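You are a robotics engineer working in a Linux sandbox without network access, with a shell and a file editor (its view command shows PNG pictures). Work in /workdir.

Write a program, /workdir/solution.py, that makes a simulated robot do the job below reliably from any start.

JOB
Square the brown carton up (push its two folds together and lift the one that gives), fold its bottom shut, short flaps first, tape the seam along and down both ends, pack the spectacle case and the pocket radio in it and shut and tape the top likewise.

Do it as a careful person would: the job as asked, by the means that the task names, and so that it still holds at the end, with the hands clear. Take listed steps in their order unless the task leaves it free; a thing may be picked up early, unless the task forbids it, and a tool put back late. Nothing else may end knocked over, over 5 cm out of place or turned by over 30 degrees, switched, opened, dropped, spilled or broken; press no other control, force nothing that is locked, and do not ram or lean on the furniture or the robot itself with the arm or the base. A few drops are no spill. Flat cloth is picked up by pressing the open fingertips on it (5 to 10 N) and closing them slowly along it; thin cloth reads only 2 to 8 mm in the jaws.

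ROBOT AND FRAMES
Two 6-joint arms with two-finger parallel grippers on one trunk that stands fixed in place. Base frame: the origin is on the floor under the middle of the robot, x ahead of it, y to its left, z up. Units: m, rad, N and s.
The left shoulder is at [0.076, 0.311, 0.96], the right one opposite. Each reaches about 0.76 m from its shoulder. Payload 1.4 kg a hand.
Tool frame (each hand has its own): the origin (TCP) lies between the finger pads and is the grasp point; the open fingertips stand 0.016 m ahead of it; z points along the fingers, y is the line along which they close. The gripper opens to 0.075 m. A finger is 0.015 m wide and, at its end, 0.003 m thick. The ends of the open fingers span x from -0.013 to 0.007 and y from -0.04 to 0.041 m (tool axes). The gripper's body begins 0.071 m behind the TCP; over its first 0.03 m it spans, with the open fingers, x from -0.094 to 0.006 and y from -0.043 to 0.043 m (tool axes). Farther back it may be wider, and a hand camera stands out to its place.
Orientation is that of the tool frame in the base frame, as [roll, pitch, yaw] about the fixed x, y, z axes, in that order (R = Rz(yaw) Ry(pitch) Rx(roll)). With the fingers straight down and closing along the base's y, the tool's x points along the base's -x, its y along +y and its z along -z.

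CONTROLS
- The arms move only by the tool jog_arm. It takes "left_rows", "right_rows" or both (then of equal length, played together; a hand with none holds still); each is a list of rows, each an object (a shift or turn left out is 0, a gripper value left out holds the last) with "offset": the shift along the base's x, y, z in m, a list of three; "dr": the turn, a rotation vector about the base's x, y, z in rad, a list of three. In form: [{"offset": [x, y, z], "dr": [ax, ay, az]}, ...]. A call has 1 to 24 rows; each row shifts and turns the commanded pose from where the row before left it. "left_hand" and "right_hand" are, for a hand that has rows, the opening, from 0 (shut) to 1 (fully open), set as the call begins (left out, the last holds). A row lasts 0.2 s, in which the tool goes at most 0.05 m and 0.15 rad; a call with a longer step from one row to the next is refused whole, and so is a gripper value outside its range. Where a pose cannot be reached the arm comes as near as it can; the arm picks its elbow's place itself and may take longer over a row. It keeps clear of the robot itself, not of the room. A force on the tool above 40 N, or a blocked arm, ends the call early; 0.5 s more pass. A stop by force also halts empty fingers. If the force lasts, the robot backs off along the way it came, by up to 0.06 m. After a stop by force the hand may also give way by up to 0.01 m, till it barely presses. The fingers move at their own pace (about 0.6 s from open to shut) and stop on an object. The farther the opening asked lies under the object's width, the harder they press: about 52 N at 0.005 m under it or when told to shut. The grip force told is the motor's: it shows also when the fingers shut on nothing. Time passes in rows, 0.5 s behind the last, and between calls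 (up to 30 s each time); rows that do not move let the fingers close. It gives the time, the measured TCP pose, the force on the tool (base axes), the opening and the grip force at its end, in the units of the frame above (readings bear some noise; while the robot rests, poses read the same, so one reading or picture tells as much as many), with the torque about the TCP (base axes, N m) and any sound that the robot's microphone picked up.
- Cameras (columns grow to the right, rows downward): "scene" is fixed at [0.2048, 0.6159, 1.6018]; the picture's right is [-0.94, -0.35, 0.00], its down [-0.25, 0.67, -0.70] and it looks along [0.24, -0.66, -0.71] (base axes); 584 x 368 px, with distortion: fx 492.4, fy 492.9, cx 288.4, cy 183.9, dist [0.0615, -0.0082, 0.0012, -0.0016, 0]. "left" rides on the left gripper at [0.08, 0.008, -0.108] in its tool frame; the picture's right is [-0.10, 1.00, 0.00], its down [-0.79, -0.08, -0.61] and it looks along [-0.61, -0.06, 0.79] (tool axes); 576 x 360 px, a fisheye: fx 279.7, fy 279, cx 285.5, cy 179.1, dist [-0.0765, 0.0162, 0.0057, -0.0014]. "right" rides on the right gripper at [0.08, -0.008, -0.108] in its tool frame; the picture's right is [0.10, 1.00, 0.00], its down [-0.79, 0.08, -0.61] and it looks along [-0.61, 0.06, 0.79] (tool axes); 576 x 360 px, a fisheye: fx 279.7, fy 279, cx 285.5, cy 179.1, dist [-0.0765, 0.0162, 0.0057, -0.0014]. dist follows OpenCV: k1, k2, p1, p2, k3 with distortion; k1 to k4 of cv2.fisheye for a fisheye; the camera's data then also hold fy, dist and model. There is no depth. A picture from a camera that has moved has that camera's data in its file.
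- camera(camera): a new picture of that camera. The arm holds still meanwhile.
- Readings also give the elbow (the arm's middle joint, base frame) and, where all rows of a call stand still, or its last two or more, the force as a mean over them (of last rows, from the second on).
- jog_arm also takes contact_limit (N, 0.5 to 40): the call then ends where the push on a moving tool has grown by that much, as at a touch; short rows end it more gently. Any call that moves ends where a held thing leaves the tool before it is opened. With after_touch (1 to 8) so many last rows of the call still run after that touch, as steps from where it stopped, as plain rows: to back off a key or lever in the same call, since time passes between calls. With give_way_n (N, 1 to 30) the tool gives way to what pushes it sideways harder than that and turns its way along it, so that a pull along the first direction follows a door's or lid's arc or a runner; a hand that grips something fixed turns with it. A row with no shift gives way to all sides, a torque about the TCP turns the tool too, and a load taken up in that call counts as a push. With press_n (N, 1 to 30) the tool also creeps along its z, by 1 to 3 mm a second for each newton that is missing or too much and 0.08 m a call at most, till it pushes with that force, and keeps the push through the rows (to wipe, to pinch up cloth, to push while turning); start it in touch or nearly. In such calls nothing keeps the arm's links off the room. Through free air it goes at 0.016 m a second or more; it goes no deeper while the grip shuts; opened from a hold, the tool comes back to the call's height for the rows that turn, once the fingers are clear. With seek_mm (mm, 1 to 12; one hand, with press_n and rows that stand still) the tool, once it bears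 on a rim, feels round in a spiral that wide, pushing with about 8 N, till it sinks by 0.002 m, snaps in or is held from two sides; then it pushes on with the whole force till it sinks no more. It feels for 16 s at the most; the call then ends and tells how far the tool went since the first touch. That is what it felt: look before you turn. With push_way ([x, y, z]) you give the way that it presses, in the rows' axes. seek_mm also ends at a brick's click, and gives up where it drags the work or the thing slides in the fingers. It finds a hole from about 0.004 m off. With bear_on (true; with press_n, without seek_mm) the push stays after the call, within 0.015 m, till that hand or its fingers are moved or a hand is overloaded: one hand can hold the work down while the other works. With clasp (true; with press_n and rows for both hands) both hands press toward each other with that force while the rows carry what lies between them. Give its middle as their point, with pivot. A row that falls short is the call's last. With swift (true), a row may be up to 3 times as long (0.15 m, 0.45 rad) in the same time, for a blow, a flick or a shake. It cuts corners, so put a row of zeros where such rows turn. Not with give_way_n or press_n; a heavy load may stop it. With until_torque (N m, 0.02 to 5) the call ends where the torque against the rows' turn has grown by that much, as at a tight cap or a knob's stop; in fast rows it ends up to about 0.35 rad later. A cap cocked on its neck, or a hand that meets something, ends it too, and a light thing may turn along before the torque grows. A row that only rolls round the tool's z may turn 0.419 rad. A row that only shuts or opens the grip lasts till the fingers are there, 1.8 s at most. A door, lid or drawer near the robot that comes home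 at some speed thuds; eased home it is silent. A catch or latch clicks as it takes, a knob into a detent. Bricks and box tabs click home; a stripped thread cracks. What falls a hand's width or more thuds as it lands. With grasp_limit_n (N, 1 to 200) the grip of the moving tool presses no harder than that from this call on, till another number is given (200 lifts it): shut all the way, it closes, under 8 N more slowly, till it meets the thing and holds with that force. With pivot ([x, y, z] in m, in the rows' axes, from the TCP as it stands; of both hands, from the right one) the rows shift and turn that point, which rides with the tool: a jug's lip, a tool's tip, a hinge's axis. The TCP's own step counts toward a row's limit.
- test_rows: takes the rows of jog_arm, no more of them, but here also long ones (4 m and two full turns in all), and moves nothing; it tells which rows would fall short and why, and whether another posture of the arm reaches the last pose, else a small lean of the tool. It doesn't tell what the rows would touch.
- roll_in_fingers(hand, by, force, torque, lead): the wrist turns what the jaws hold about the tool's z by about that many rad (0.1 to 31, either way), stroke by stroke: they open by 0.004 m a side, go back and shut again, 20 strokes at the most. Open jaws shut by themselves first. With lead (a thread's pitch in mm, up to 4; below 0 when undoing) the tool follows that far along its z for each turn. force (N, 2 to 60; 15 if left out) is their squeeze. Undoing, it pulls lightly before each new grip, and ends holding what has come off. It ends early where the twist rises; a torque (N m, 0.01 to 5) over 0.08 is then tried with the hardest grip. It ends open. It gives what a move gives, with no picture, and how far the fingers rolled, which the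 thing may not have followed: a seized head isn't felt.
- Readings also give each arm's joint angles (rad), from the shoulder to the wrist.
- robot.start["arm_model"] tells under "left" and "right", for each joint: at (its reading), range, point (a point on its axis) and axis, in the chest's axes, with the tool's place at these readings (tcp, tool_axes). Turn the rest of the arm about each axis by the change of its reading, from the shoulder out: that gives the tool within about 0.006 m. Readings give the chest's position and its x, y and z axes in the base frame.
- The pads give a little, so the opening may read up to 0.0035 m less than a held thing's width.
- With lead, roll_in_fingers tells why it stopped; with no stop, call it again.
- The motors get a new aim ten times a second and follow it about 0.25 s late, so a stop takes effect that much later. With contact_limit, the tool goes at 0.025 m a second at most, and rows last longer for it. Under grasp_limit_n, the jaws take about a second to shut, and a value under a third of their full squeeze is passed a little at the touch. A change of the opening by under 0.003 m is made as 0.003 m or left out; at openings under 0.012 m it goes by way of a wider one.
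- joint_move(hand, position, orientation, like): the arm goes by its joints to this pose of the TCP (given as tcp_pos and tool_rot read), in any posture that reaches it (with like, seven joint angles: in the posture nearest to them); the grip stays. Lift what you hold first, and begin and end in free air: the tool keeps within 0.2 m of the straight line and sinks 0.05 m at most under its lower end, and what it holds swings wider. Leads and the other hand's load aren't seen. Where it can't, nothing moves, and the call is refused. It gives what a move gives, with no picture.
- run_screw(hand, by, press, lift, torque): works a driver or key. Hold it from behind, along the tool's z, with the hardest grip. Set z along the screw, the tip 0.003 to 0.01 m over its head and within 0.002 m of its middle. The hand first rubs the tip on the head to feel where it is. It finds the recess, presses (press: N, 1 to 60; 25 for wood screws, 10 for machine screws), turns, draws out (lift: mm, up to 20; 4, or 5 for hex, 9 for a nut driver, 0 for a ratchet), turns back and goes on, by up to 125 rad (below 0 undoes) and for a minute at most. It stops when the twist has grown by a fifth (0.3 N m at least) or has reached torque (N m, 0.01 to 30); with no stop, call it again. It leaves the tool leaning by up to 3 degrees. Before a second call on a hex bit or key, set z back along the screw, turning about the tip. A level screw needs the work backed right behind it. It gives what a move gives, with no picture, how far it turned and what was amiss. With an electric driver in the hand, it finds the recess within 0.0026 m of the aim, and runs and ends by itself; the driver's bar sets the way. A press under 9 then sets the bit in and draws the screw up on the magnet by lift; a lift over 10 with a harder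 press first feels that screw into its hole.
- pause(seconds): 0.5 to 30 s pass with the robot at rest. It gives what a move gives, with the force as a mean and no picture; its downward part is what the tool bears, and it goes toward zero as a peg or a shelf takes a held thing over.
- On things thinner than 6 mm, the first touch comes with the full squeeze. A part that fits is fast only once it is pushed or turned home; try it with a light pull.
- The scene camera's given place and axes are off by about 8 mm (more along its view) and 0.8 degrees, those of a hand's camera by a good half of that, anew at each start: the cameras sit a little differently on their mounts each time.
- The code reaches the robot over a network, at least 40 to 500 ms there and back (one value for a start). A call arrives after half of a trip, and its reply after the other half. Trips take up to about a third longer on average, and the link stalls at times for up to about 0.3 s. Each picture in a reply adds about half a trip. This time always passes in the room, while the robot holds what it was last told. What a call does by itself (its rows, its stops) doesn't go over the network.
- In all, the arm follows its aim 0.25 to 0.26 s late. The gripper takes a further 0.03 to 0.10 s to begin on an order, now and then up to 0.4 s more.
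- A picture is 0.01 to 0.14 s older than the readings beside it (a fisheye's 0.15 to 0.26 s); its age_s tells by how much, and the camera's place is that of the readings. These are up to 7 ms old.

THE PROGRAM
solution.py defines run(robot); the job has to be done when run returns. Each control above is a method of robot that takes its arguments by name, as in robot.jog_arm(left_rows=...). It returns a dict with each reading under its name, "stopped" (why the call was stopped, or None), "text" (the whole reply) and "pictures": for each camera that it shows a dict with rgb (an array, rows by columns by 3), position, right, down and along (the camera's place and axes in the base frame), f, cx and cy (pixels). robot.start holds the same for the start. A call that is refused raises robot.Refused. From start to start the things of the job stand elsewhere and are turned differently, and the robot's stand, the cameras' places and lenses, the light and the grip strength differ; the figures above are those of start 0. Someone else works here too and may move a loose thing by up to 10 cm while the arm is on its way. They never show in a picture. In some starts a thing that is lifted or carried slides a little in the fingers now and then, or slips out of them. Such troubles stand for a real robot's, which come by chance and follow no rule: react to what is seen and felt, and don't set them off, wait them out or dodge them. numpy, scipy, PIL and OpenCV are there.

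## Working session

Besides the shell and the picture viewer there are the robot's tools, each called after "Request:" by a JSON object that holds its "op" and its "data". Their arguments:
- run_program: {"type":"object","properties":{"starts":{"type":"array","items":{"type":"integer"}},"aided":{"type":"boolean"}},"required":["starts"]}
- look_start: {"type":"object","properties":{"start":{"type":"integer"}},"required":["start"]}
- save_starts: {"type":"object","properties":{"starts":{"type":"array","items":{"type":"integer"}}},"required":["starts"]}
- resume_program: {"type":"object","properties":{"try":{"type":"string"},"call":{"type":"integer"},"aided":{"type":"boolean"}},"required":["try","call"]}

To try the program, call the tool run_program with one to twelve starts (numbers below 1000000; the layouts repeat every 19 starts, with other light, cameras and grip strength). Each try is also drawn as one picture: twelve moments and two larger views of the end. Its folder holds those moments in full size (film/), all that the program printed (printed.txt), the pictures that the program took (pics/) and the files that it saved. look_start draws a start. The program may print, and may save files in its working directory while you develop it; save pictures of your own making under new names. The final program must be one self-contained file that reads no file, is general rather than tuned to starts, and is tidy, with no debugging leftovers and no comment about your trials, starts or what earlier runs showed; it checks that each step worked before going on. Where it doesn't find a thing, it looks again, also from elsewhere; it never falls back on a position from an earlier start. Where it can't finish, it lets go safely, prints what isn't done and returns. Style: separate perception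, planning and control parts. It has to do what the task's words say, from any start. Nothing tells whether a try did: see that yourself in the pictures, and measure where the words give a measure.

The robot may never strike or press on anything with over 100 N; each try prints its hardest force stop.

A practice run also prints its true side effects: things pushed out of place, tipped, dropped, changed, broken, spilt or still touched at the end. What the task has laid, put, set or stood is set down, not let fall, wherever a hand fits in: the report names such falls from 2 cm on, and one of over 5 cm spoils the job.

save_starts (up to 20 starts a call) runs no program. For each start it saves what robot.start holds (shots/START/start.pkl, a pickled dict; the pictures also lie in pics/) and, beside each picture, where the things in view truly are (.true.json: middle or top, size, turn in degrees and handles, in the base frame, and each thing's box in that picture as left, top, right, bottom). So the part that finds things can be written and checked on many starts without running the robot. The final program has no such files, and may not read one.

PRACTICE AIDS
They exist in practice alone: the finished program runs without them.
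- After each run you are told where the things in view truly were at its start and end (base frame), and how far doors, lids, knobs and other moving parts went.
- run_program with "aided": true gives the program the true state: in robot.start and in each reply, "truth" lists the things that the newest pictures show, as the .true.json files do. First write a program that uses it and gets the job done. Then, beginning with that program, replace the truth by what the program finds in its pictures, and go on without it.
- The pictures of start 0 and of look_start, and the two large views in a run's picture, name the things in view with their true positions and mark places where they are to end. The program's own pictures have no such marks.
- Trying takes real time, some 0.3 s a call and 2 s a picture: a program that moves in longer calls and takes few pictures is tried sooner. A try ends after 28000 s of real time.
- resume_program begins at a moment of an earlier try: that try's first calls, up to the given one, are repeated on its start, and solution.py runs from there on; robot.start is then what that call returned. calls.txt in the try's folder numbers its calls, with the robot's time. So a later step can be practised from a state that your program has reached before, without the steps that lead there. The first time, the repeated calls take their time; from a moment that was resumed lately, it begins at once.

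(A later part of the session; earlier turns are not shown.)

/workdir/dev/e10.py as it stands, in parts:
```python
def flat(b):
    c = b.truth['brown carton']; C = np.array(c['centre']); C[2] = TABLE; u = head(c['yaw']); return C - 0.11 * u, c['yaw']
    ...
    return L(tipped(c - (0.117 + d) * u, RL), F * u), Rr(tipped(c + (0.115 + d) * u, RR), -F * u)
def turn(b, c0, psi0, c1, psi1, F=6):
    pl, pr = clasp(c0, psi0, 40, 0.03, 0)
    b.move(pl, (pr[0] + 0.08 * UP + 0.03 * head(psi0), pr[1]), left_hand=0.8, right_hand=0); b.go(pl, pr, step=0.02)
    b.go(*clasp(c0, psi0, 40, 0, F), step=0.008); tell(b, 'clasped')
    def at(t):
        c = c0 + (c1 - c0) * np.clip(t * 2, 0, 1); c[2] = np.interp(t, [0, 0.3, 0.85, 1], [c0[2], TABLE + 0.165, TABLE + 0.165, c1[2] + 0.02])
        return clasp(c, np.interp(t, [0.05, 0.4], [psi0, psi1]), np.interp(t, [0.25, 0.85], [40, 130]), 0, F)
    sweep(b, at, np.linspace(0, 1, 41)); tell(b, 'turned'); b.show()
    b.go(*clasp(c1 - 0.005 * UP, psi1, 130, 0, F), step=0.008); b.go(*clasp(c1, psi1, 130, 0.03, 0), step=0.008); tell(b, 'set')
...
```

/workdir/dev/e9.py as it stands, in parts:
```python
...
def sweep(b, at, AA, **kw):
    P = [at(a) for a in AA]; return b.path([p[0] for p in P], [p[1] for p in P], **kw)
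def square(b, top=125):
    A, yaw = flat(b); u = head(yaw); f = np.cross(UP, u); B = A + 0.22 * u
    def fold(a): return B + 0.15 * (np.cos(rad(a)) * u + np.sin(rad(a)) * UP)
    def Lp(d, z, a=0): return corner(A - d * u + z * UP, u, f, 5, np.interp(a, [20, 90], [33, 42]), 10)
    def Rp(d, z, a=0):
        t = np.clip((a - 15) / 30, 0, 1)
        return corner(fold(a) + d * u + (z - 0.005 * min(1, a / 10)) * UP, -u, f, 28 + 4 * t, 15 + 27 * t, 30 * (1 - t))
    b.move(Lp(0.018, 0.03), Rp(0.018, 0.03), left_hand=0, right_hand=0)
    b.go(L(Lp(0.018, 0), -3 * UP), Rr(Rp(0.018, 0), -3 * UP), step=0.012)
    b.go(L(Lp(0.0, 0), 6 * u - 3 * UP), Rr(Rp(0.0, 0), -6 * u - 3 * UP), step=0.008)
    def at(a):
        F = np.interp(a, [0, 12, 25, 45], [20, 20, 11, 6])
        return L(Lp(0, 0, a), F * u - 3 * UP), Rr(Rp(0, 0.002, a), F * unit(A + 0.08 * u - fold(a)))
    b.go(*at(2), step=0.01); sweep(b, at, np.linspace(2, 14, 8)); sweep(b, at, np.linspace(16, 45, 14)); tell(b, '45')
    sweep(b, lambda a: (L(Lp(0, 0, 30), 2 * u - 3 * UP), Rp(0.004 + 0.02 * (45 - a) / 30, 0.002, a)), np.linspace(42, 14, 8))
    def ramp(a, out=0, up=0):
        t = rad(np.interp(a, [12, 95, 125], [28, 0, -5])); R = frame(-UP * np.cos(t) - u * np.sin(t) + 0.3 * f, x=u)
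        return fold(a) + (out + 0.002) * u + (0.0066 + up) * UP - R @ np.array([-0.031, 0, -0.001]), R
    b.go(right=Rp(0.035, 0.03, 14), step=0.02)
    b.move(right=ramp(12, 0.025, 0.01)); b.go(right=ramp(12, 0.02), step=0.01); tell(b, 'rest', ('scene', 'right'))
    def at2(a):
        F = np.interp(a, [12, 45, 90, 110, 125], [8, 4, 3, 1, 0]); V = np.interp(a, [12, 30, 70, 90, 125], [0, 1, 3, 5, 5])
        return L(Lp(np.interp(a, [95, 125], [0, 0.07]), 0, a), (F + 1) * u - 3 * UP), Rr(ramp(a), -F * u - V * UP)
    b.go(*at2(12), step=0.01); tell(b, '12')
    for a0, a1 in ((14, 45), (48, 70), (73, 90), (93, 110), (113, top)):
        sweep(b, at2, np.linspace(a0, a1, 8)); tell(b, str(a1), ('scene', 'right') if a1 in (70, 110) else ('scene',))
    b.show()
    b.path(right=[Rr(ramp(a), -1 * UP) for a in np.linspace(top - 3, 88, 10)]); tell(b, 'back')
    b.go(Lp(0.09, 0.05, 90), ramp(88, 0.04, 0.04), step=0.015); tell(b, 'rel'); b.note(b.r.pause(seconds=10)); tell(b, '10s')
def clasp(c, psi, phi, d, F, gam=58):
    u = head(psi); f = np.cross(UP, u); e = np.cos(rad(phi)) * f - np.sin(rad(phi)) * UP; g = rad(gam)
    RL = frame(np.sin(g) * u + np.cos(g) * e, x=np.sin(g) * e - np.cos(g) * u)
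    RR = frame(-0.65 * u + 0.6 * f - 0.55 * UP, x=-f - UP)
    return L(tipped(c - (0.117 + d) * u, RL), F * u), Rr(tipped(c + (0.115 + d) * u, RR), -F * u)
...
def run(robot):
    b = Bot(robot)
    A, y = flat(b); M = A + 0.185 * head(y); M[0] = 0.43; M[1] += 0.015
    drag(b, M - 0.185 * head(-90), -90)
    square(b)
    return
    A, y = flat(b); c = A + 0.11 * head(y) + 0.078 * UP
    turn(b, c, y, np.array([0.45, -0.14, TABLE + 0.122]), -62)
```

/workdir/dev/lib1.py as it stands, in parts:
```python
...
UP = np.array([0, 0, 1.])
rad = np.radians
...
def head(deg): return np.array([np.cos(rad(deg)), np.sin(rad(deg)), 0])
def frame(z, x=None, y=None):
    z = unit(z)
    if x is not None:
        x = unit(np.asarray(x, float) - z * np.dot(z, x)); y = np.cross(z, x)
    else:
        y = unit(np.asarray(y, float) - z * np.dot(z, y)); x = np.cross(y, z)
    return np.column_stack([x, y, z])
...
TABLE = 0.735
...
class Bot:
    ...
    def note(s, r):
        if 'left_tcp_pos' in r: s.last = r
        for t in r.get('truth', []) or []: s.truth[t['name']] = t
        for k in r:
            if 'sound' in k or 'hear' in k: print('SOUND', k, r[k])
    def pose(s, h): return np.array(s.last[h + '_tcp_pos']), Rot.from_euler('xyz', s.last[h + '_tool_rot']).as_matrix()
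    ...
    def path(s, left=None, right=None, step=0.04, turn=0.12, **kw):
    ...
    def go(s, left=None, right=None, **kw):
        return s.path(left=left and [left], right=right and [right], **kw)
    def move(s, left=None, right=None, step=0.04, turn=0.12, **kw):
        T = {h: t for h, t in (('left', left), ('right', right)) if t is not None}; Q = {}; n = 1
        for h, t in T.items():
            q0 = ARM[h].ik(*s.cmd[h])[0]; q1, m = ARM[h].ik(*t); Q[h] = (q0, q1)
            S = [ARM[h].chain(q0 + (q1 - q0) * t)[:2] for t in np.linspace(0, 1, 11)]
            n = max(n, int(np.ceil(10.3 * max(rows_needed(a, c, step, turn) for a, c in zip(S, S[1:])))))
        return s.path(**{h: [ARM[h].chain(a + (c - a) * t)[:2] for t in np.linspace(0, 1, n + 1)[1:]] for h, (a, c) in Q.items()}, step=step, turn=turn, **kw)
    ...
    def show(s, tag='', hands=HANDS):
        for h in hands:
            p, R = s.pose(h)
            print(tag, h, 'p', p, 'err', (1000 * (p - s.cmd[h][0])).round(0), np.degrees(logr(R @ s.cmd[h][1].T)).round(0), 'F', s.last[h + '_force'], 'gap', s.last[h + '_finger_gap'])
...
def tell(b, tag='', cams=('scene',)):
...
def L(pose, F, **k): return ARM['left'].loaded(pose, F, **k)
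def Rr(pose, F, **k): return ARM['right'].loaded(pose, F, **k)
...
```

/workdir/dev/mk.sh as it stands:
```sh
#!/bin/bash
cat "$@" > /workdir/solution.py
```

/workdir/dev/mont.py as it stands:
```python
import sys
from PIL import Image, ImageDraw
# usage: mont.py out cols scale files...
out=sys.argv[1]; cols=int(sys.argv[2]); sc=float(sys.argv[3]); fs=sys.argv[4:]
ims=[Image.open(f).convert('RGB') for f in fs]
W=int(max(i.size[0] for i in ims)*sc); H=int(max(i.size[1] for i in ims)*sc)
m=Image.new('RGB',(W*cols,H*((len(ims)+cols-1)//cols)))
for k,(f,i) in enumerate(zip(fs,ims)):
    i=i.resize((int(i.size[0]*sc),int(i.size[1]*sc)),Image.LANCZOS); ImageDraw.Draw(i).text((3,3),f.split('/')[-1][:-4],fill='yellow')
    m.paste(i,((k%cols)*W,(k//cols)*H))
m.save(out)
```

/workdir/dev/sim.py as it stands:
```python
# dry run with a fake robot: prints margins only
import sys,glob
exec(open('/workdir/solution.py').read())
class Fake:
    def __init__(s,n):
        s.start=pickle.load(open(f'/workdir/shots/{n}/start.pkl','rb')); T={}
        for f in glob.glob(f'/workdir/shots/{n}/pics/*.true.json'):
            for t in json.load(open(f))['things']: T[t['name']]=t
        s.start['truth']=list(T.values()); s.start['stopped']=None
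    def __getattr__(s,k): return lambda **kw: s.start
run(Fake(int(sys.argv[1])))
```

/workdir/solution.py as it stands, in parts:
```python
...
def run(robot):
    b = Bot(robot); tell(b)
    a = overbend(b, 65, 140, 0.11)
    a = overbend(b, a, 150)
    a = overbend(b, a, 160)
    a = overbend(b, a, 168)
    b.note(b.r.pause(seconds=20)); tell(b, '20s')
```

Request:
{"op": "resume_program", "data": {"try": "020_start11", "call": 38, "aided": true}}

```text
start 11: the program ran to its end; ended at 146 s after 31 calls; force stops 0; side effects: none; picture: runs/021_start11/film.png
truly, at the start (base frame, m): brown carton middle [0.494, -0.051, 0.737], turned -87.0 degrees; spectacle case middle [0.577, 0.24, 0.757], turned 114.0 degrees; brown carton inside top [0.455, -0.053, 0.813], turned -87.0 degrees; pocket radio middle [0.546, 0.316, 0.77], turned -160.0 degrees; brown carton back bottom flap middle [0.418, -0.205, 0.746], turned to 0.0 degrees (shut 90.0, open 0.0); red tape gun middle [0.56, -0.484, 0.764], turned 4.0 degrees; brown carton back wall middle [0.502, -0.201, 0.746], turned to 178.0 degrees (shut 90.0, open 0.0); brown carton back top flap middle [0.586, -0.197, 0.746], turned to 0.0 degrees (shut 90.0, open 0.0)
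truly, at the end (base frame, m): brown carton middle [0.532, -0.007, 0.737], turned -80.0 degrees; spectacle case middle [0.577, 0.241, 0.757], turned 113.0 degrees; brown carton inside top [0.493, -0.013, 0.813], turned -80.0 degrees; pocket radio middle [0.546, 0.316, 0.77], turned -160.0 degrees; brown carton left bottom flap middle [0.434, 0.093, 0.814], turned to -0.0 degrees (shut 90.0, open 0.0); brown carton left wall middle [0.513, 0.107, 0.814], turned to 92.3 degrees (shut 90.0, open 0.0); brown carton back bottom flap middle [0.448, -0.015, 0.89], turned to 0.0 degrees (shut 90.0, open 0.0); brown carton back wall middle [0.531, -0.001, 0.89], turned to 87.7 degrees (shut 90.0, open 0.0); brown carton right bottom flap middle [0.472, -0.127, 0.814], turned to -0.0 degrees (shut 90.0, open 0.0); brown carton right wall middle [0.55, -0.114, 0.814], turned to 92.3 degrees (shut 90.0, open 0.0); brown carton left top flap middle [0.592, 0.12, 0.814], turned to 0.2 degrees (shut 90.0, open 0.0); brown carton back top flap middle [0.614, 0.013, 0.89], turned to 0.0 degrees (shut 90.0, open 0.0); brown carton right top flap middle [0.629, -0.101, 0.814], turned to -0.0 degrees (shut 90.0, open 0.0); red tape gun middle [0.56, -0.484, 0.764], turned 4.0 degrees; brown carton front bottom flap middle [0.449, -0.021, 0.737], turned to 0.2 degrees (shut 90.0, open 0.0); lost property tray middle [0.562, 0.277, 0.742], turned 112.0 degrees
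truly, parts that move: brown carton back bottom flap turns from 90 (shut) to 0 (open) degrees: 0 at the start, 0 to 0 on the way, 0 at the end; brown carton back wall turns from 90 (shut) to 0 (open) degrees: 178 at the start, 45 to 178 on the way, 87.7 at the end; brown carton back top flap turns from 90 (shut) to 0 (open) degrees: 0 at the start, 0 to 0 on the way, 0 at the end; brown carton left wall turns from 90 (shut) to 0 (open) degrees: 2 at the start, 2 to 135 on the way, 92.3 at the end; brown carton left bottom flap turns from 90 (shut) to 0 (open) degrees: 0 at the start, 0 to 0 on the way, -0 at the end; brown carton left top flap turns from 90 (shut) to 0 (open) degrees: 0 at the start, 0 to 0.2 on the way, 0.2 at the end; brown carton front bottom flap turns from 90 (shut) to 0 (open) degrees: 0 at the start, 0 to 0.2 on the way, 0.2 at the end; brown carton front top flap turns from 90 (shut) to 0 (open) degrees: 0 at the start, 0 to 0 on the way, 0 at the end
[] t=68 c=[0.463, -0.031, 0.737] yaw=-90.0 tilt=0 lw=65 lbf=0 kw=115 ltf=0 kbf=0 ktf=0 fbf=0 ftf=0 F [-0.1, -1.1, -0.1] [-0.3, 0.1, -0.4]
[slid] t=75 c=[0.469, -0.131, 0.737] yaw=-89.0 tilt=0 lw=89 lbf=0 ltf=0 kw=91 fbf=0 kbf=0 ktf=0 ftf=0 F [-1.9, 3.9, 1.7] [1.8, -0.2, 3.1]
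[top 140] t=83 c=[0.468, -0.119, 0.737] yaw=-90.0 tilt=0 fbf=0 ftf=0 kw=47 lw=133 kbf=0 lbf=0 ktf=0 ltf=0 F [0.5, -0.5, 0.0] [-0.6, -0.5, 0.6]
[rest] t=88 c=[0.47, -0.106, 0.737] yaw=-91.0 tilt=0 lw=79 lbf=-0 ltf=0 kw=101 kbf=0 ktf=0 fbf=0 ftf=0 F [-0.3, -0.4, 0.0] [-0.5, 0.6, 0.3]
[top 150] t=95 c=[0.481, -0.087, 0.737] yaw=-89.0 tilt=0 fbf=0 ftf=0 kw=45 lw=135 kbf=0 lbf=-0 ktf=0 ltf=0 F [0.9, -0.4, -1.0] [-5.2, -4.5, 10.3]
[rest] t=100 c=[0.482, -0.085, 0.737] yaw=-89.0 tilt=0 lw=87 lbf=-0 ltf=0 kw=93 kbf=0 ktf=0 fbf=0 ftf=0 F [0.0, -0.4, -0.2] [2.9, -0.1, 0.8]
[top 160] t=107 c=[0.506, -0.051, 0.737] yaw=-85.0 tilt=0 kw=45 fbf=0 kbf=0 ftf=0 lw=135 lbf=-0 ktf=0 ltf=0 F [-0.1, -0.3, -0.2] [-2.7, -3.5, 14.8]
[rest] t=112 c=[0.505, -0.051, 0.737] yaw=-85.0 tilt=0 lw=91 lbf=-0 ltf=0 kw=89 kbf=0 ktf=0 fbf=0 ftf=0 F [0.2, 0.3, -0.3] [-0.9, -0.5, 0.5]
[top 168] t=119 c=[0.533, -0.008, 0.737] yaw=-80.0 tilt=0 rbf=-0 kbf=0 kw=45 fbf=0 lbf=-0 ftf=0 lw=135 ktf=0 ltf=0 F [-0.2, 0.2, -0.8] [-5.9, -4.9, 19.1]
[rest] t=124 c=[0.532, -0.007, 0.737] yaw=-80.0 tilt=0 lbf=-0 lw=92 kbf=0 kw=88 ltf=0 ktf=0 fbf=0 ftf=0 F [0.1, -0.3, 0.0] [-3.6, -0.6, -0.9]
[20s] t=145 c=[0.532, -0.007, 0.737] yaw=-80.0 tilt=0 lbf=-0 lw=92 kbf=0 kw=88 ltf=0 ktf=0 fbf=0 ftf=0 F [0.6, 0.7, -0.6] [0.7, 0.8, 0.2]
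```

```bash
cd /workdir/dev
python - <<'E'
s=open('e9.py').read()
i=s.index('    def ramp(a'); j=s.index('def clasp(')
new='''    def ramp(a, out=0, up=0):
        t = rad(np.interp(a, [12, 95, 125], [28, 0, -5])); R = frame(-UP * np.cos(t) - u * np.sin(t) + 0.3 * f, x=u)
        return fold(a) + (out + 0.002) * u + (0.0066 + up) * UP - R @ np.array([-0.031, 0, -0.001]), R
    b.go(right=Rp(0.035, 0.03, 14), step=0.02)
    b.move(right=ramp(12, 0.025, 0.01)); b.go(right=ramp(12, 0.02), step=0.01)
    def sh(p, s): return p[0] + s * u, p[1]
    def at2(a):
        F = np.interp(a, [12, 45, 90], [8, 4, 3]); V = np.interp(a, [12, 30, 70, 90], [0, 1, 3, 3]); s = np.interp(a, [30, 95], [0, slide])
        return L(sh(Lp(0, 0, a), s), (F + 1) * u - 3 * UP), Rr(sh(ramp(a), s), -F * u - V * UP)
    b.go(*at2(12), step=0.01); sweep(b, at2, np.linspace(14, 95, 24)); tell(b, '95')
    A = A + slide * u; B = B + slide * u
    b.path([Lp(0.05, 0.03, 90), Lp(0.12, 0.16, 90)], [Rr(ramp(a), -u - 5 * UP) for a in (97, 100)])
    b.path(right=[Rr(ramp(a), -5 * UP) for a in np.linspace(103, 140, 10)]); tell(b, 'top'); b.note(b.r.pause(seconds=5))
    b.path(right=[Rr(ramp(a), -1 * UP) for a in np.linspace(135, 110, 6)] + [ramp(a, (110 - a) * 0.0007, (110 - a) * 0.0007) for a in np.linspace(106, 70, 8)]); tell(b, 'rest')
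'''
s=s[:i]+new+s[j:]
s=s.replace('def square(b, top=125)','def square(b, slide=0.12)').replace("    square(b)\n    return\n","    square(b)\n")
open('e11.py','w').write(s)
E
./mk.sh lib1.py e11.py; python sim.py 11 | grep -a -i -E "margin|error"; tail -8 e11.py
```

```text
    b.go(*clasp(c1 - 0.005 * UP, psi1, 130, 0, F), step=0.008); b.go(*clasp(c1, psi1, 130, 0.03, 0), step=0.008); tell(b, 'set')
def run(robot):
    b = Bot(robot)
    A, y = flat(b); M = A + 0.185 * head(y); M[0] = 0.43; M[1] += 0.015
    drag(b, M - 0.185 * head(-90), -90)
    square(b)
    A, y = flat(b); c = A + 0.11 * head(y) + 0.078 * UP
    turn(b, c, y, np.array([0.45, -0.14, TABLE + 0.122]), -62)
```

Request:
{"op": "run_program", "data": {"starts": [11], "aided": true}}

```text
start 11: the program ran to its end; ended at 81 s after 35 calls; force stops 0; side effects: none; picture: runs/022_start11/film.png
truly, at the start (base frame, m): brown carton middle [0.494, -0.051, 0.737], turned -87.0 degrees; spectacle case middle [0.577, 0.24, 0.757], turned 114.0 degrees; brown carton inside top [0.455, -0.053, 0.813], turned -87.0 degrees; pocket radio middle [0.546, 0.316, 0.77], turned -160.0 degrees; brown carton back bottom flap middle [0.418, -0.205, 0.746], turned to 0.0 degrees (shut 90.0, open 0.0); red tape gun middle [0.56, -0.484, 0.764], turned 4.0 degrees; brown carton back wall middle [0.502, -0.201, 0.746], turned to 178.0 degrees (shut 90.0, open 0.0); brown carton back top flap middle [0.586, -0.197, 0.746], turned to 0.0 degrees (shut 90.0, open 0.0)
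truly, at the end (base frame, m): brown carton middle [0.457, -0.064, 0.737], turned -89.0 degrees; spectacle case middle [0.577, 0.24, 0.757], turned 114.0 degrees; brown carton inside top [0.417, -0.064, 0.813], turned -89.0 degrees; pocket radio middle [0.546, 0.316, 0.77], turned -160.0 degrees; brown carton left bottom flap middle [0.376, -0.023, 0.77], turned to 0.2 degrees (shut 90.0, open 0.0); brown carton back top flap middle [0.542, -0.201, 0.799], turned to 0.0 degrees (shut 90.0, open 0.0); brown carton right top flap middle [0.539, -0.243, 0.766], turned to -0.0 degrees (shut 90.0, open 0.0); brown carton back wall middle [0.458, -0.202, 0.799], turned to 157.0 degrees (shut 90.0, open 0.0); brown carton right wall middle [0.459, -0.244, 0.766], turned to 23.0 degrees (shut 90.0, open 0.0); brown carton left wall middle [0.456, -0.022, 0.77], turned to 23.0 degrees (shut 90.0, open 0.0); brown carton front bottom flap middle [0.373, -0.065, 0.737], turned to 0.0 degrees (shut 90.0, open 0.0); brown carton right bottom flap middle [0.379, -0.245, 0.766], turned to -0.0 degrees (shut 90.0, open 0.0); brown carton back bottom flap middle [0.374, -0.203, 0.799], turned to 0.0 degrees (shut 90.0, open 0.0); brown carton left top flap middle [0.536, -0.021, 0.77], turned to 0.2 degrees (shut 90.0, open 0.0); brown carton front top flap middle [0.54, -0.063, 0.737], turned to 0.0 degrees (shut 90.0, open 0.0); red tape gun middle [0.56, -0.484, 0.764], turned 4.0 degrees
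truly, parts that move: brown carton back bottom flap turns from 90 (shut) to 0 (open) degrees: 0 at the start, 0 to 0 on the way, 0 at the end; brown carton back wall turns from 90 (shut) to 0 (open) degrees: 178 at the start, 97.2 to 178 on the way, 157 at the end; brown carton back top flap turns from 90 (shut) to 0 (open) degrees: 0 at the start, 0 to 0 on the way, 0 at the end; brown carton left wall turns from 90 (shut) to 0 (open) degrees: 2 at the start, 2 to 82.9 on the way, 23 at the end; brown carton left bottom flap turns from 90 (shut) to 0 (open) degrees: 0 at the start, 0 to 0.2 on the way, 0.2 at the end; brown carton left top flap turns from 90 (shut) to 0 (open) degrees: 0 at the start, 0 to 0.2 on the way, 0.2 at the end; brown carton front bottom flap turns from 90 (shut) to 0 (open) degrees: 0 at the start, 0 to 0 on the way, 0 at the end; brown carton front top flap turns from 90 (shut) to 0 (open) degrees: 0 at the start, 0 to 0 on the way, 0 at the end
[off] t=11 c=[0.459, -0.043, 0.737] yaw=-88.0 tilt=0 lw=2 kbf=0 kw=178 lbf=0 fbf=0 ltf=0 ktf=0 ftf=0 F [3.7, -3.5, -1.4] [0.6, -0.2, -0.4]
[45] t=26 c=[0.464, -0.043, 0.737] yaw=-92.0 tilt=0 lw=47 lbf=0 kw=133 ltf=0 fbf=0 kbf=0 ktf=0 ftf=0 F [-0.4, 3.7, 2.0] [1.6, -3.3, 0.7]
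[95] t=42 c=[0.472, -0.138, 0.738] yaw=-92.0 tilt=1 lw=83 lbf=0 ltf=0 kw=97 fbf=0 kbf=0 ftf=0 ktf=0 F [2.8, 8.9, 2.1] [-4.4, -3.3, 3.6]
[top] t=47 c=[0.457, -0.064, 0.737] yaw=-89.0 tilt=0 kw=157 kbf=0 ktf=0 lw=23 fbf=0 lbf=0 ftf=0 ltf=0 F [-0.6, -0.2, 0.1] [-1.7, -1.2, 0.8]
[rest] t=57 c=[0.457, -0.064, 0.737] yaw=-89.0 tilt=0 lw=23 lbf=0 ltf=0 kw=157 ktf=0 fbf=0 kbf=0 ftf=0 F [0.4, 0.0, 0.0] [-1.8, 1.3, -0.3]
[clasped] t=66 c=[0.457, -0.064, 0.737] yaw=-89.0 tilt=0 kw=157 kbf=0 lw=23 lbf=0 ktf=0 ltf=0 fbf=0 ftf=0 F [-0.2, 0.9, -0.3] [0.6, -0.3, -1.0]
[turned] t=76 c=[0.457, -0.064, 0.737] yaw=-89.0 tilt=0 kw=157 ktf=0 lbf=0 lw=23 kbf=0 fbf=0 ltf=0 ftf=0 F [0.6, 0.2, 1.5] [-2.3, 2.0, 0.3]
 left p [ 0.4072 -0.0323  0.8994] err [0. 0. 1.] [ 0. -0.  0.] F [0.6, 0.2, 1.5] gap 0.0596
 right p [ 0.4822 -0.2295  0.8954] err [1. 1. 5.] [-0. -0.  0.] F [-2.3, 2.0, 0.3] gap 0.0
[set] t=81 c=[0.457, -0.064, 0.737] yaw=-89.0 tilt=0 lbf=0 ktf=0 kw=157 lw=23 fbf=0 kbf=0 ltf=0 ftf=0 F [3.7, -0.1, -1.8] [-1.6, 1.1, -0.6]
```

```bash
cd /workdir/dev; python - <<'E'
s=open('e11.py').read()
i=s.index('    def sh(p, s)'); j=s.index('    b.path(right=[Rr(ramp(a), -1 * UP)')
new='''    def at2(a, z=0, more=0):
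        F = np.interp(a, [12, 45, 90, 110, 125], [8, 4, 3, 1, 0]); V = np.interp(a, [12, 30, 70, 90, 125], [0, 1, 3, 4, 5])
        return L(Lp(np.interp(a, [100, 135], [0, 0.085]), z, a), (F + 1 + more) * u - 3 * (z == 0) * UP), Rr(ramp(a), -F * u - V * UP)
    b.go(*at2(12), step=0.01); sweep(b, at2, np.linspace(14, 88, 20)); tell(b, '88')
    P = []
    for t in range(12):
        A = A + slide * u / 12; B = A + 0.22 * u; P.append(at2(90, 0.01, 2))
    b.path([p[0] for p in P], [p[1] for p in P]); tell(b, 'slid')
    A = A + u * np.dot(b.pose('left')[0] - Lp(0, 0.01, 90)[0], u); B = A + 0.22 * u; print('A', A, flat(b))
    sweep(b, lambda a: at2(a, 0.01), np.linspace(92, 140, 16)); tell(b, 'top'); b.go(left=Lp(0.13, 0.16, 90)); b.note(b.r.pause(seconds=4))
'''
s=s[:i]+new+s[j:]
open('e11.py','w').write(s)
E
./mk.sh lib1.py e11.py; python sim.py 11 | grep -a -i -E "margin|error"
```

```text
LOW MARGIN {'left': -0.34, 'right': 0.0}
LOW MARGIN {'left': -1.32}
LOW MARGIN {'right': -1.87}
LOW MARGIN {'left': -0.44, 'right': 0.0}
```

```bash
cd /workdir/dev; cat > sim.py <<'E'
# dry run with a fake robot that follows its commands: prints margins only
import sys,glob
exec(open('/workdir/solution.py').read())
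class Fake:
    def __init__(s,n):
        s.start=pickle.load(open(f'/workdir/shots/{n}/start.pkl','rb')); T={}
        for f in glob.glob(f'/workdir/shots/{n}/pics/*.true.json'):
            for t in json.load(open(f))['things']: T[t['name']]=t
        s.start['truth']=list(T.values()); s.start['stopped']=None; s.now=dict(s.start)
    def jog_arm(s,**kw):
        s.now=dict(s.now)
        for h in ('left','right'):
            p=np.array(s.now[h+'_tcp_pos']); R=Rot.from_euler('xyz',s.now[h+'_tool_rot'])
            for r in kw.get(h+'_rows',[]): p=p+r['offset']; R=Rot.from_rotvec(r['dr'])*R
            s.now[h+'_tcp_pos']=p; s.now[h+'_tool_rot']=R.as_euler('xyz')
        return s.now
    def __getattr__(s,k): return lambda **kw: s.now
run(Fake(int(sys.argv[1])))
E
python sim.py 11 | grep -a -i -E "margin|error"
```

```text
(no output)
```

Request:
{"op": "run_program", "data": {"starts": [11], "aided": true}}

```text
start 11: the program ran to its end; ended at 84 s after 37 calls; force stops 0; side effects: carton back is still touched; picture: runs/023_start11/film.png
truly, at the start (base frame, m): brown carton middle [0.494, -0.051, 0.737], turned -87.0 degrees; spectacle case middle [0.577, 0.24, 0.757], turned 114.0 degrees; brown carton inside top [0.455, -0.053, 0.813], turned -87.0 degrees; pocket radio middle [0.546, 0.316, 0.77], turned -160.0 degrees; brown carton back bottom flap middle [0.418, -0.205, 0.746], turned to 0.0 degrees (shut 90.0, open 0.0); red tape gun middle [0.56, -0.484, 0.764], turned 4.0 degrees; brown carton back wall middle [0.502, -0.201, 0.746], turned to 178.0 degrees (shut 90.0, open 0.0); brown carton back top flap middle [0.586, -0.197, 0.746], turned to 0.0 degrees (shut 90.0, open 0.0)
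truly, at the end (base frame, m): brown carton middle [0.371, 0.009, 0.737], turned -61.0 degrees; spectacle case middle [0.577, 0.24, 0.757], turned 114.0 degrees; brown carton inside top [0.337, -0.01, 0.813], turned -61.0 degrees; pocket radio middle [0.546, 0.316, 0.77], turned -160.0 degrees; brown carton left wall middle [0.346, 0.054, 0.786], turned to 37.3 degrees (shut 90.0, open 0.0); brown carton back wall middle [0.429, -0.095, 0.831], turned to 142.7 degrees (shut 90.0, open 0.0); brown carton left top flap middle [0.416, 0.092, 0.785], turned to 1.1 degrees (shut 90.0, open 0.0); brown carton left bottom flap middle [0.276, 0.015, 0.786], turned to -0.0 degrees (shut 90.0, open 0.0); brown carton back top flap middle [0.502, -0.055, 0.831], turned to 0.0 degrees (shut 90.0, open 0.0); brown carton back bottom flap middle [0.356, -0.136, 0.831], turned to 0.1 degrees (shut 90.0, open 0.0); brown carton front top flap middle [0.444, 0.05, 0.737], turned to 0.1 degrees (shut 90.0, open 0.0); brown carton front bottom flap middle [0.298, -0.032, 0.737], turned to 0.3 degrees (shut 90.0, open 0.0); brown carton right wall middle [0.454, -0.14, 0.783], turned to 37.3 degrees (shut 90.0, open 0.0); brown carton right bottom flap middle [0.384, -0.179, 0.783], turned to -0.1 degrees (shut 90.0, open 0.0); brown carton right top flap middle [0.524, -0.101, 0.783], turned to -0.1 degrees (shut 90.0, open 0.0); red tape gun middle [0.56, -0.484, 0.764], turned 4.0 degrees
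truly, parts that move: brown carton back bottom flap turns from 90 (shut) to 0 (open) degrees: 0 at the start, 0 to 0.1 on the way, 0.1 at the end; brown carton back wall turns from 90 (shut) to 0 (open) degrees: 178 at the start, 45 to 178 on the way, 142.7 at the end; brown carton back top flap turns from 90 (shut) to 0 (open) degrees: 0 at the start, 0 to 0 on the way, 0 at the end; brown carton left wall turns from 90 (shut) to 0 (open) degrees: 2 at the start, 2 to 135 on the way, 37.3 at the end; brown carton left bottom flap turns from 90 (shut) to 0 (open) degrees: 0 at the start, 0 to 0 on the way, -0 at the end; brown carton left top flap turns from 90 (shut) to 0 (open) degrees: 0 at the start, 0 to 2 on the way, 1.1 at the end; brown carton front bottom flap turns from 90 (shut) to 0 (open) degrees: 0 at the start, 0 to 0.4 on the way, 0.3 at the end; brown carton front top flap turns from 90 (shut) to 0 (open) degrees: 0 at the start, 0 to 0.1 on the way, 0.1 at the end
[off] t=11 c=[0.459, -0.043, 0.737] yaw=-88.0 tilt=0 lw=2 kbf=0 kw=178 lbf=0 fbf=0 ltf=0 ktf=0 ftf=0 F [3.7, -3.5, -1.4] [0.6, -0.2, -0.4]
[45] t=26 c=[0.464, -0.043, 0.737] yaw=-92.0 tilt=0 lw=46 lbf=0 kw=134 ltf=0 fbf=0 kbf=0 ktf=0 ftf=0 F [0.0, 4.4, 3.2] [1.0, -2.5, -2.1]
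[88] t=41 c=[0.461, -0.046, 0.738] yaw=-89.0 tilt=1 lw=88 lbf=-0 ltf=-0 kw=92 fbf=0 kbf=0 ktf=0 ftf=0 F [-1.0, 0.5, 0.9] [-1.9, -3.0, 1.8]
[slid] t=44 c=[0.466, -0.169, 0.745] yaw=-88.0 tilt=4 lw=97 lbf=-0 ltf=-0 kw=83 fbf=0 kbf=0 ktf=0 ftf=0 F [-3.0, 3.8, -0.4] [0.5, -0.6, 2.6]
A [ 0.4597 -0.0641  0.735 ] (array([ 0.4622, -0.0591,  0.735 ]), -88.0)
[top] t=49 c=[0.466, -0.167, 0.738] yaw=-89.0 tilt=1 lw=135 lbf=-0 rtf=-0 ltf=2 fbf=0 kw=45 ftf=0 kbf=0 ktf=0 F [1.5, 0.6, -2.4] [-2.2, -1.6, 4.6]
[rest] t=59 c=[0.466, -0.166, 0.737] yaw=-89.0 tilt=0 lw=91 lbf=-0 ltf=1 kw=89 ktf=-0 kbf=0 ftf=0 fbf=0 F [0.7, 0.1, -0.4] [-4.4, 2.3, -0.8]
[clasped] t=68 c=[0.469, -0.162, 0.737] yaw=-87.0 tilt=0 lw=89 lbf=-0 ltf=1 kw=91 kbf=0 fbf=0 ktf=-0 ftf=0 F [-2.1, 7.5, 2.0] [-2.0, -4.1, 0.3]
[turned] t=79 c=[0.433, -0.093, 0.737] yaw=-65.0 tilt=0 kw=106 lw=74 kbf=0 rtf=-0 ktf=0 ltf=1 lbf=-0 ftf=0 fbf=0 F [0.2, -0.3, 2.3] [-1.2, 0.3, 2.3]
 left p [ 0.4111 -0.0388  0.9183] err [ 4. -6. 19.] [-2. -3. -1.] F [0.2, -0.3, 2.3] gap 0.0596
 right p [ 0.4842 -0.2292  0.9007] err [ 3.  1. 10.] [ 0. -1.  0.] F [-1.2, 0.3, 2.3] gap 0.0
[set] t=83 c=[0.371, 0.009, 0.737] yaw=-61.0 tilt=0 lw=37 kw=143 ltf=1 lbf=-0 ktf=0 kbf=0 ftf=0 fbf=0 rtf=-0 F [-2.4, 0.2, 1.8] [0.2, 0.3, 0.9]
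```

```bash
cd /workdir; tail -14 runs/023_start11/calls.txt; ls runs/023_start11/film runs/023_start11/pics | grep png | tr '\n' ' '; python dev/mont.py pics/m.png 2 1.3 $(ls runs/023_start11/pics/*_scene.png | tail -4)
```

```text
24 50.8 s jog_arm
25 55.6 s pause
26 59.1 s jog_arm
27 59.4 s camera
28 64.3 s jog_arm
29 66.1 s jog_arm
30 68.5 s jog_arm
31 68.7 s camera
32 74.5 s jog_arm
33 78.6 s jog_arm
34 78.9 s camera
35 80.6 s jog_arm
36 83.2 s jog_arm
37 83.5 s camera
00_0s.png 01_12s.png 02_18s.png 03_26s.png 04_41s.png 05_41s.png 06_49s.png 07_56s.png 08_66s.png 09_74s.png 10_79s.png 11_84s.png 000_left.png 000_right.png 000_scene.png 006_scene.png 015_scene.png 024_scene.png 026_scene.png 028_scene.png 033_scene.png 038_scene.png 042_scene.png 045_scene.png 
```

View /workdir/pics/m.png

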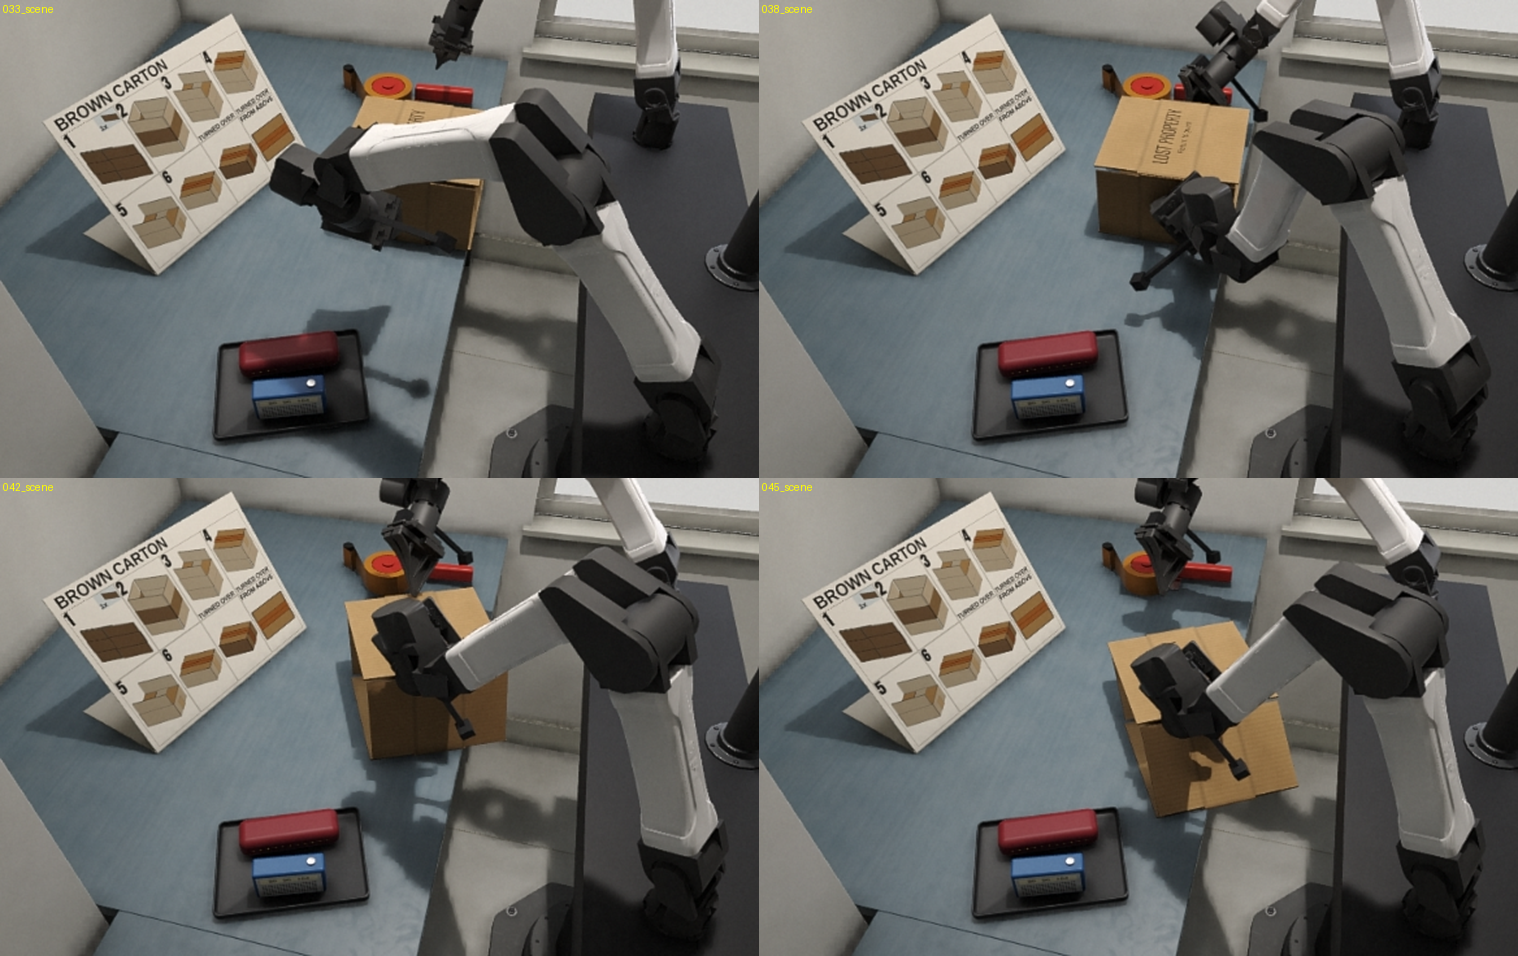

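```bash
cd /workdir; python dev/mont.py pics/m.png 2 1 runs/023_start11/film/0{8_66s,9_74s}.png; python -c "
import cv2;print(cv2.imread('/workdir/pics/m.png').shape)"
```

```text
(400, 1280, 3)
```

View /workdir/pics/m.png

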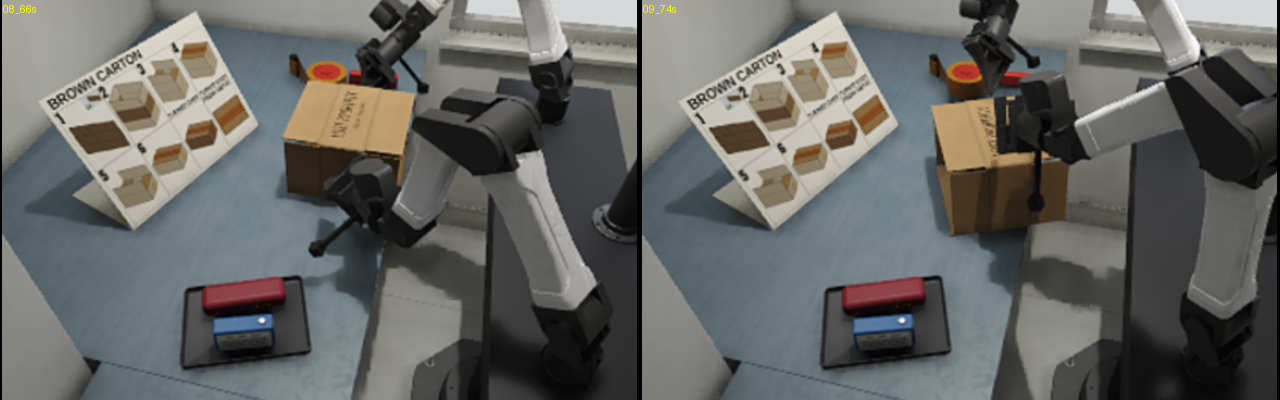

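```bash
cd /workdir/dev
python - <<'E'
s=open('e11.py').read()
i=s.index('def turn(')
new='''def turn(b, c0, psi0, c1, psi1, F=8):
    pl, pr = clasp(c0, psi0, 40, 0.03, 0)
    b.move(pl, (pr[0] + 0.08 * UP + 0.03 * head(psi0), pr[1]), left_hand=0.8, right_hand=0); b.go(pl, pr, step=0.02)
    b.go(*clasp(c0, psi0, 40, 0, F), step=0.008); tell(b, 'clasped', ('scene', 'left')); b.show()
    def at(t):
        c = c0 + (c1 - c0) * np.clip(t * 2, 0, 1); c[2] = np.interp(t, [0, 0.3, 0.85, 1], [c0[2], TABLE + 0.165, TABLE + 0.165, c1[2] + 0.02])
        return clasp(c, np.interp(t, [0.05, 0.4], [psi0, psi1]), np.interp(t, [0.25, 0.85], [40, 130]), 0, F)
    for k in range(10):
        sweep(b, at, np.linspace(k / 10, k / 10 + 0.1, 5)[1:]); tell(b, f't{k+1}', ('scene', 'left'))
        if k < 4: b.show()
    b.go(*clasp(c1 - 0.005 * UP, psi1, 130, 0, F), step=0.008); b.go(*clasp(c1, psi1, 130, 0.03, 0), step=0.008); tell(b, 'set')
def run(robot):
    b = Bot(robot); tell(b)
    A, y = flat(b); c = A + 0.11 * head(y) + 0.078 * UP
    turn(b, c, y, np.array([0.45, -0.14, TABLE + 0.122]), -62)
'''
open('e12.py','w').write(s[:i]+new)
E
sed -i "s/o.append(''.join(w\[0\] if w != 'back' else 'k' for w in n.split()\[2:\]) + f\"={t\['now'\]:.0f}\")/(abs(t['now']) > 1.5 and n.split()[-2:] not in (['right', 'wall'], ['back', 'wall']) or 'wall' in n and 'brown carton left wall' not in seen) and o.append(''.join(w[0] if w != 'back' else 'k' for w in n.split()[2:]) + f\"={t['now']:.0f}\")/" lib1.py; grep -n "'now' in t" lib1.py | cut -c1-80
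./mk.sh lib1.py e12.py; python sim.py 11 | tail -2
```

```text
149:        if 'now' in t: (abs(t['now']) > 1.5 and n.split()[-2:] not in (['rig
[t10] t=0 c=[0.494, -0.051, 0.737] yaw=-87.0 tilt=0 kw=178 F [0.5, 0.2, 0.2] [0.0, 0.5, -0.4]
[set] t=0 c=[0.494, -0.051, 0.737] yaw=-87.0 tilt=0 kw=178 F [0.5, 0.2, 0.2] [0.0, 0.5, -0.4]
```

Request:
{"op": "resume_program", "data": {"try": "023_start11", "call": 27, "aided": true}}

```text
start 11: the program ran to its end; ended at 99 s after 39 calls; force stops 0; side effects: carton left is still touched; picture: runs/024_start11/film.png
truly, at the start (base frame, m): brown carton middle [0.494, -0.051, 0.737], turned -87.0 degrees; spectacle case middle [0.577, 0.24, 0.757], turned 114.0 degrees; brown carton inside top [0.455, -0.053, 0.813], turned -87.0 degrees; pocket radio middle [0.546, 0.316, 0.77], turned -160.0 degrees; brown carton back bottom flap middle [0.418, -0.205, 0.746], turned to 0.0 degrees (shut 90.0, open 0.0); red tape gun middle [0.56, -0.484, 0.764], turned 4.0 degrees; brown carton back wall middle [0.502, -0.201, 0.746], turned to 178.0 degrees (shut 90.0, open 0.0); brown carton back top flap middle [0.586, -0.197, 0.746], turned to 0.0 degrees (shut 90.0, open 0.0)
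truly, at the end (base frame, m): brown carton middle [0.41, -0.051, 0.737], turned -70.0 degrees; spectacle case middle [0.577, 0.24, 0.757], turned 114.0 degrees; brown carton inside top [0.373, -0.065, 0.813], turned -70.0 degrees; pocket radio middle [0.546, 0.316, 0.77], turned -160.0 degrees; brown carton left wall middle [0.386, 0.016, 0.803], turned to 57.1 degrees (shut 90.0, open 0.0); brown carton left bottom flap middle [0.311, -0.012, 0.803], turned to -0.0 degrees (shut 90.0, open 0.0); brown carton left top flap middle [0.462, 0.042, 0.802], turned to 1.1 degrees (shut 90.0, open 0.0); brown carton right wall middle [0.462, -0.194, 0.801], turned to 57.1 degrees (shut 90.0, open 0.0); brown carton right top flap middle [0.537, -0.167, 0.8], turned to -0.1 degrees (shut 90.0, open 0.0); brown carton back wall middle [0.438, -0.128, 0.866], turned to 122.9 degrees (shut 90.0, open 0.0); brown carton right bottom flap middle [0.387, -0.221, 0.801], turned to 0.9 degrees (shut 90.0, open 0.0); brown carton front bottom flap middle [0.332, -0.08, 0.737], turned to 0.4 degrees (shut 90.0, open 0.0); brown carton back bottom flap middle [0.359, -0.156, 0.866], turned to 0.0 degrees (shut 90.0, open 0.0); brown carton front top flap middle [0.489, -0.023, 0.737], turned to 0.1 degrees (shut 90.0, open 0.0); brown carton back top flap middle [0.517, -0.099, 0.866], turned to 0.0 degrees (shut 90.0, open 0.0); red tape gun middle [0.56, -0.484, 0.764], turned 4.0 degrees
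truly, parts that move: brown carton back bottom flap turns from 90 (shut) to 0 (open) degrees: 0 at the start, 0 to 0 on the way, 0 at the end; brown carton back wall turns from 90 (shut) to 0 (open) degrees: 178 at the start, 45 to 178 on the way, 122.9 at the end; brown carton back top flap turns from 90 (shut) to 0 (open) degrees: 0 at the start, 0 to 0 on the way, 0 at the end; brown carton left wall turns from 90 (shut) to 0 (open) degrees: 2 at the start, 2 to 135 on the way, 57.1 at the end; brown carton left bottom flap turns from 90 (shut) to 0 (open) degrees: 0 at the start, 0 to 0 on the way, -0 at the end; brown carton left top flap turns from 90 (shut) to 0 (open) degrees: 0 at the start, 0 to 2 on the way, 1.1 at the end; brown carton front bottom flap turns from 90 (shut) to 0 (open) degrees: 0 at the start, 0 to 0.4 on the way, 0.4 at the end; brown carton front top flap turns from 90 (shut) to 0 (open) degrees: 0 at the start, 0 to 0.1 on the way, 0.1 at the end
[] t=59 c=[0.466, -0.166, 0.737] yaw=-89.0 tilt=0 lw=91 F [0.6, -1.2, 0.1] [-1.6, 0.4, -0.2]
[clasped] t=69 c=[0.468, -0.16, 0.737] yaw=-86.0 tilt=0 lw=87 F [-1.4, 9.5, 0.5] [-3.0, -6.1, 0.4]
 left p [ 0.4514 -0.0399  0.8271] err [ 10.  30. -16.] [4. 2. 5.] F [-1.4, 9.5, 0.5] gap 0.0596
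 right p [ 0.4557 -0.2863  0.8216] err [ 15. -29.  -6.] [-5. -3. -4.] F [-3.0, -6.1, 0.4] gap 0.0
[t1] t=71 c=[0.459, -0.15, 0.751] yaw=-80.0 tilt=8 lw=74 F [0.0, 3.7, -0.7] [1.4, -5.2, -2.0]
 left p [ 0.4379 -0.0427  0.8566] err [  6.  22. -17.] [3. 2. 3.] F [0.0, 3.7, -0.7] gap 0.0596
 right p [ 0.4619 -0.2827  0.8496] err [ 17. -31.  -7.] [-6. -3. -4.] F [1.4, -5.2, -2.0] gap 0.0
[t2] t=74 c=[0.444, -0.115, 0.773] yaw=-74.0 tilt=19 lw=49 F [0.1, 1.1, -1.9] [0.0, -1.3, -0.1]
 left p [ 0.4167 -0.0513  0.8986] err [ 1. 11. -8.] [2. 1. 1.] F [0.1, 1.1, -1.9] gap 0.0596
 right p [ 0.4638 -0.2588  0.8837] err [  8. -13.  -2.] [-2. -2. -2.] F [0.0, -1.3, -0.1] gap 0.0
[t3] t=76 c=[0.428, -0.09, 0.737] yaw=-71.0 tilt=0 lw=78 F [-0.7, 0.2, -0.1] [-3.5, 2.3, -0.1]
 left p [ 0.4018 -0.0604  0.9411] err [-1.  1.  1.] [ 0. -0. -0.] F [-0.7, 0.2, -0.1] gap 0.0596
 right p [ 0.4662 -0.242   0.9125] err [-2. -5. -4.] [-1.  0. -0.] F [-3.5, 2.3, -0.1] gap 0.0
[t4] t=79 c=[0.428, -0.09, 0.737] yaw=-71.0 tilt=0 lw=78 F [0.9, -0.9, -0.2] [-1.6, 0.9, -0.1]
 left p [ 0.3935 -0.0594  0.9472] err [-0.  3.  1.] [ 0. -0. -0.] F [0.9, -0.9, -0.2] gap 0.0596
 right p [ 0.4775 -0.2297  0.9171] err [-1. -2.  0.] [ 0. -0. -0.] F [-1.6, 0.9, -0.1] gap 0.0
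[t5] t=81 c=[0.428, -0.09, 0.737] yaw=-71.0 tilt=0 lw=78 F [-0.5, -0.3, -0.3] [3.1, -0.9, 0.8]
[t6] t=84 c=[0.428, -0.09, 0.737] yaw=-71.0 tilt=0 lw=78 F [-2.0, 0.4, -0.5] [0.7, -1.0, 1.1]
[t7] t=86 c=[0.428, -0.09, 0.737] yaw=-71.0 tilt=0 lw=78 F [-3.8, 2.0, -0.6] [1.9, -0.8, -0.5]
[t8] t=88 c=[0.428, -0.09, 0.737] yaw=-71.0 tilt=0 lw=78 F [-3.3, 1.3, 0.1] [1.1, -0.8, -0.2]
[t9] t=91 lw=78 F [0.2, 0.1, 0.5] [1.1, 0.3, 1.4]
[t10] t=93 lw=75 F [0.3, -0.5, 2.9] [-1.7, 0.6, 0.9]
[set] t=98 c=[0.41, -0.051, 0.737] yaw=-70.0 tilt=0 lw=57 F [2.8, -1.5, -1.3] [-4.9, 2.4, 0.6]
```

```bash
cd /workdir; python dev/mont.py pics/m.png 3 1 $(ls runs/024_start11/pics/*_left.png | tail -11 | head -3) $(ls runs/024_start11/pics/*_scene.png | tail -12 | head -3)
```

```text
(no output)
```

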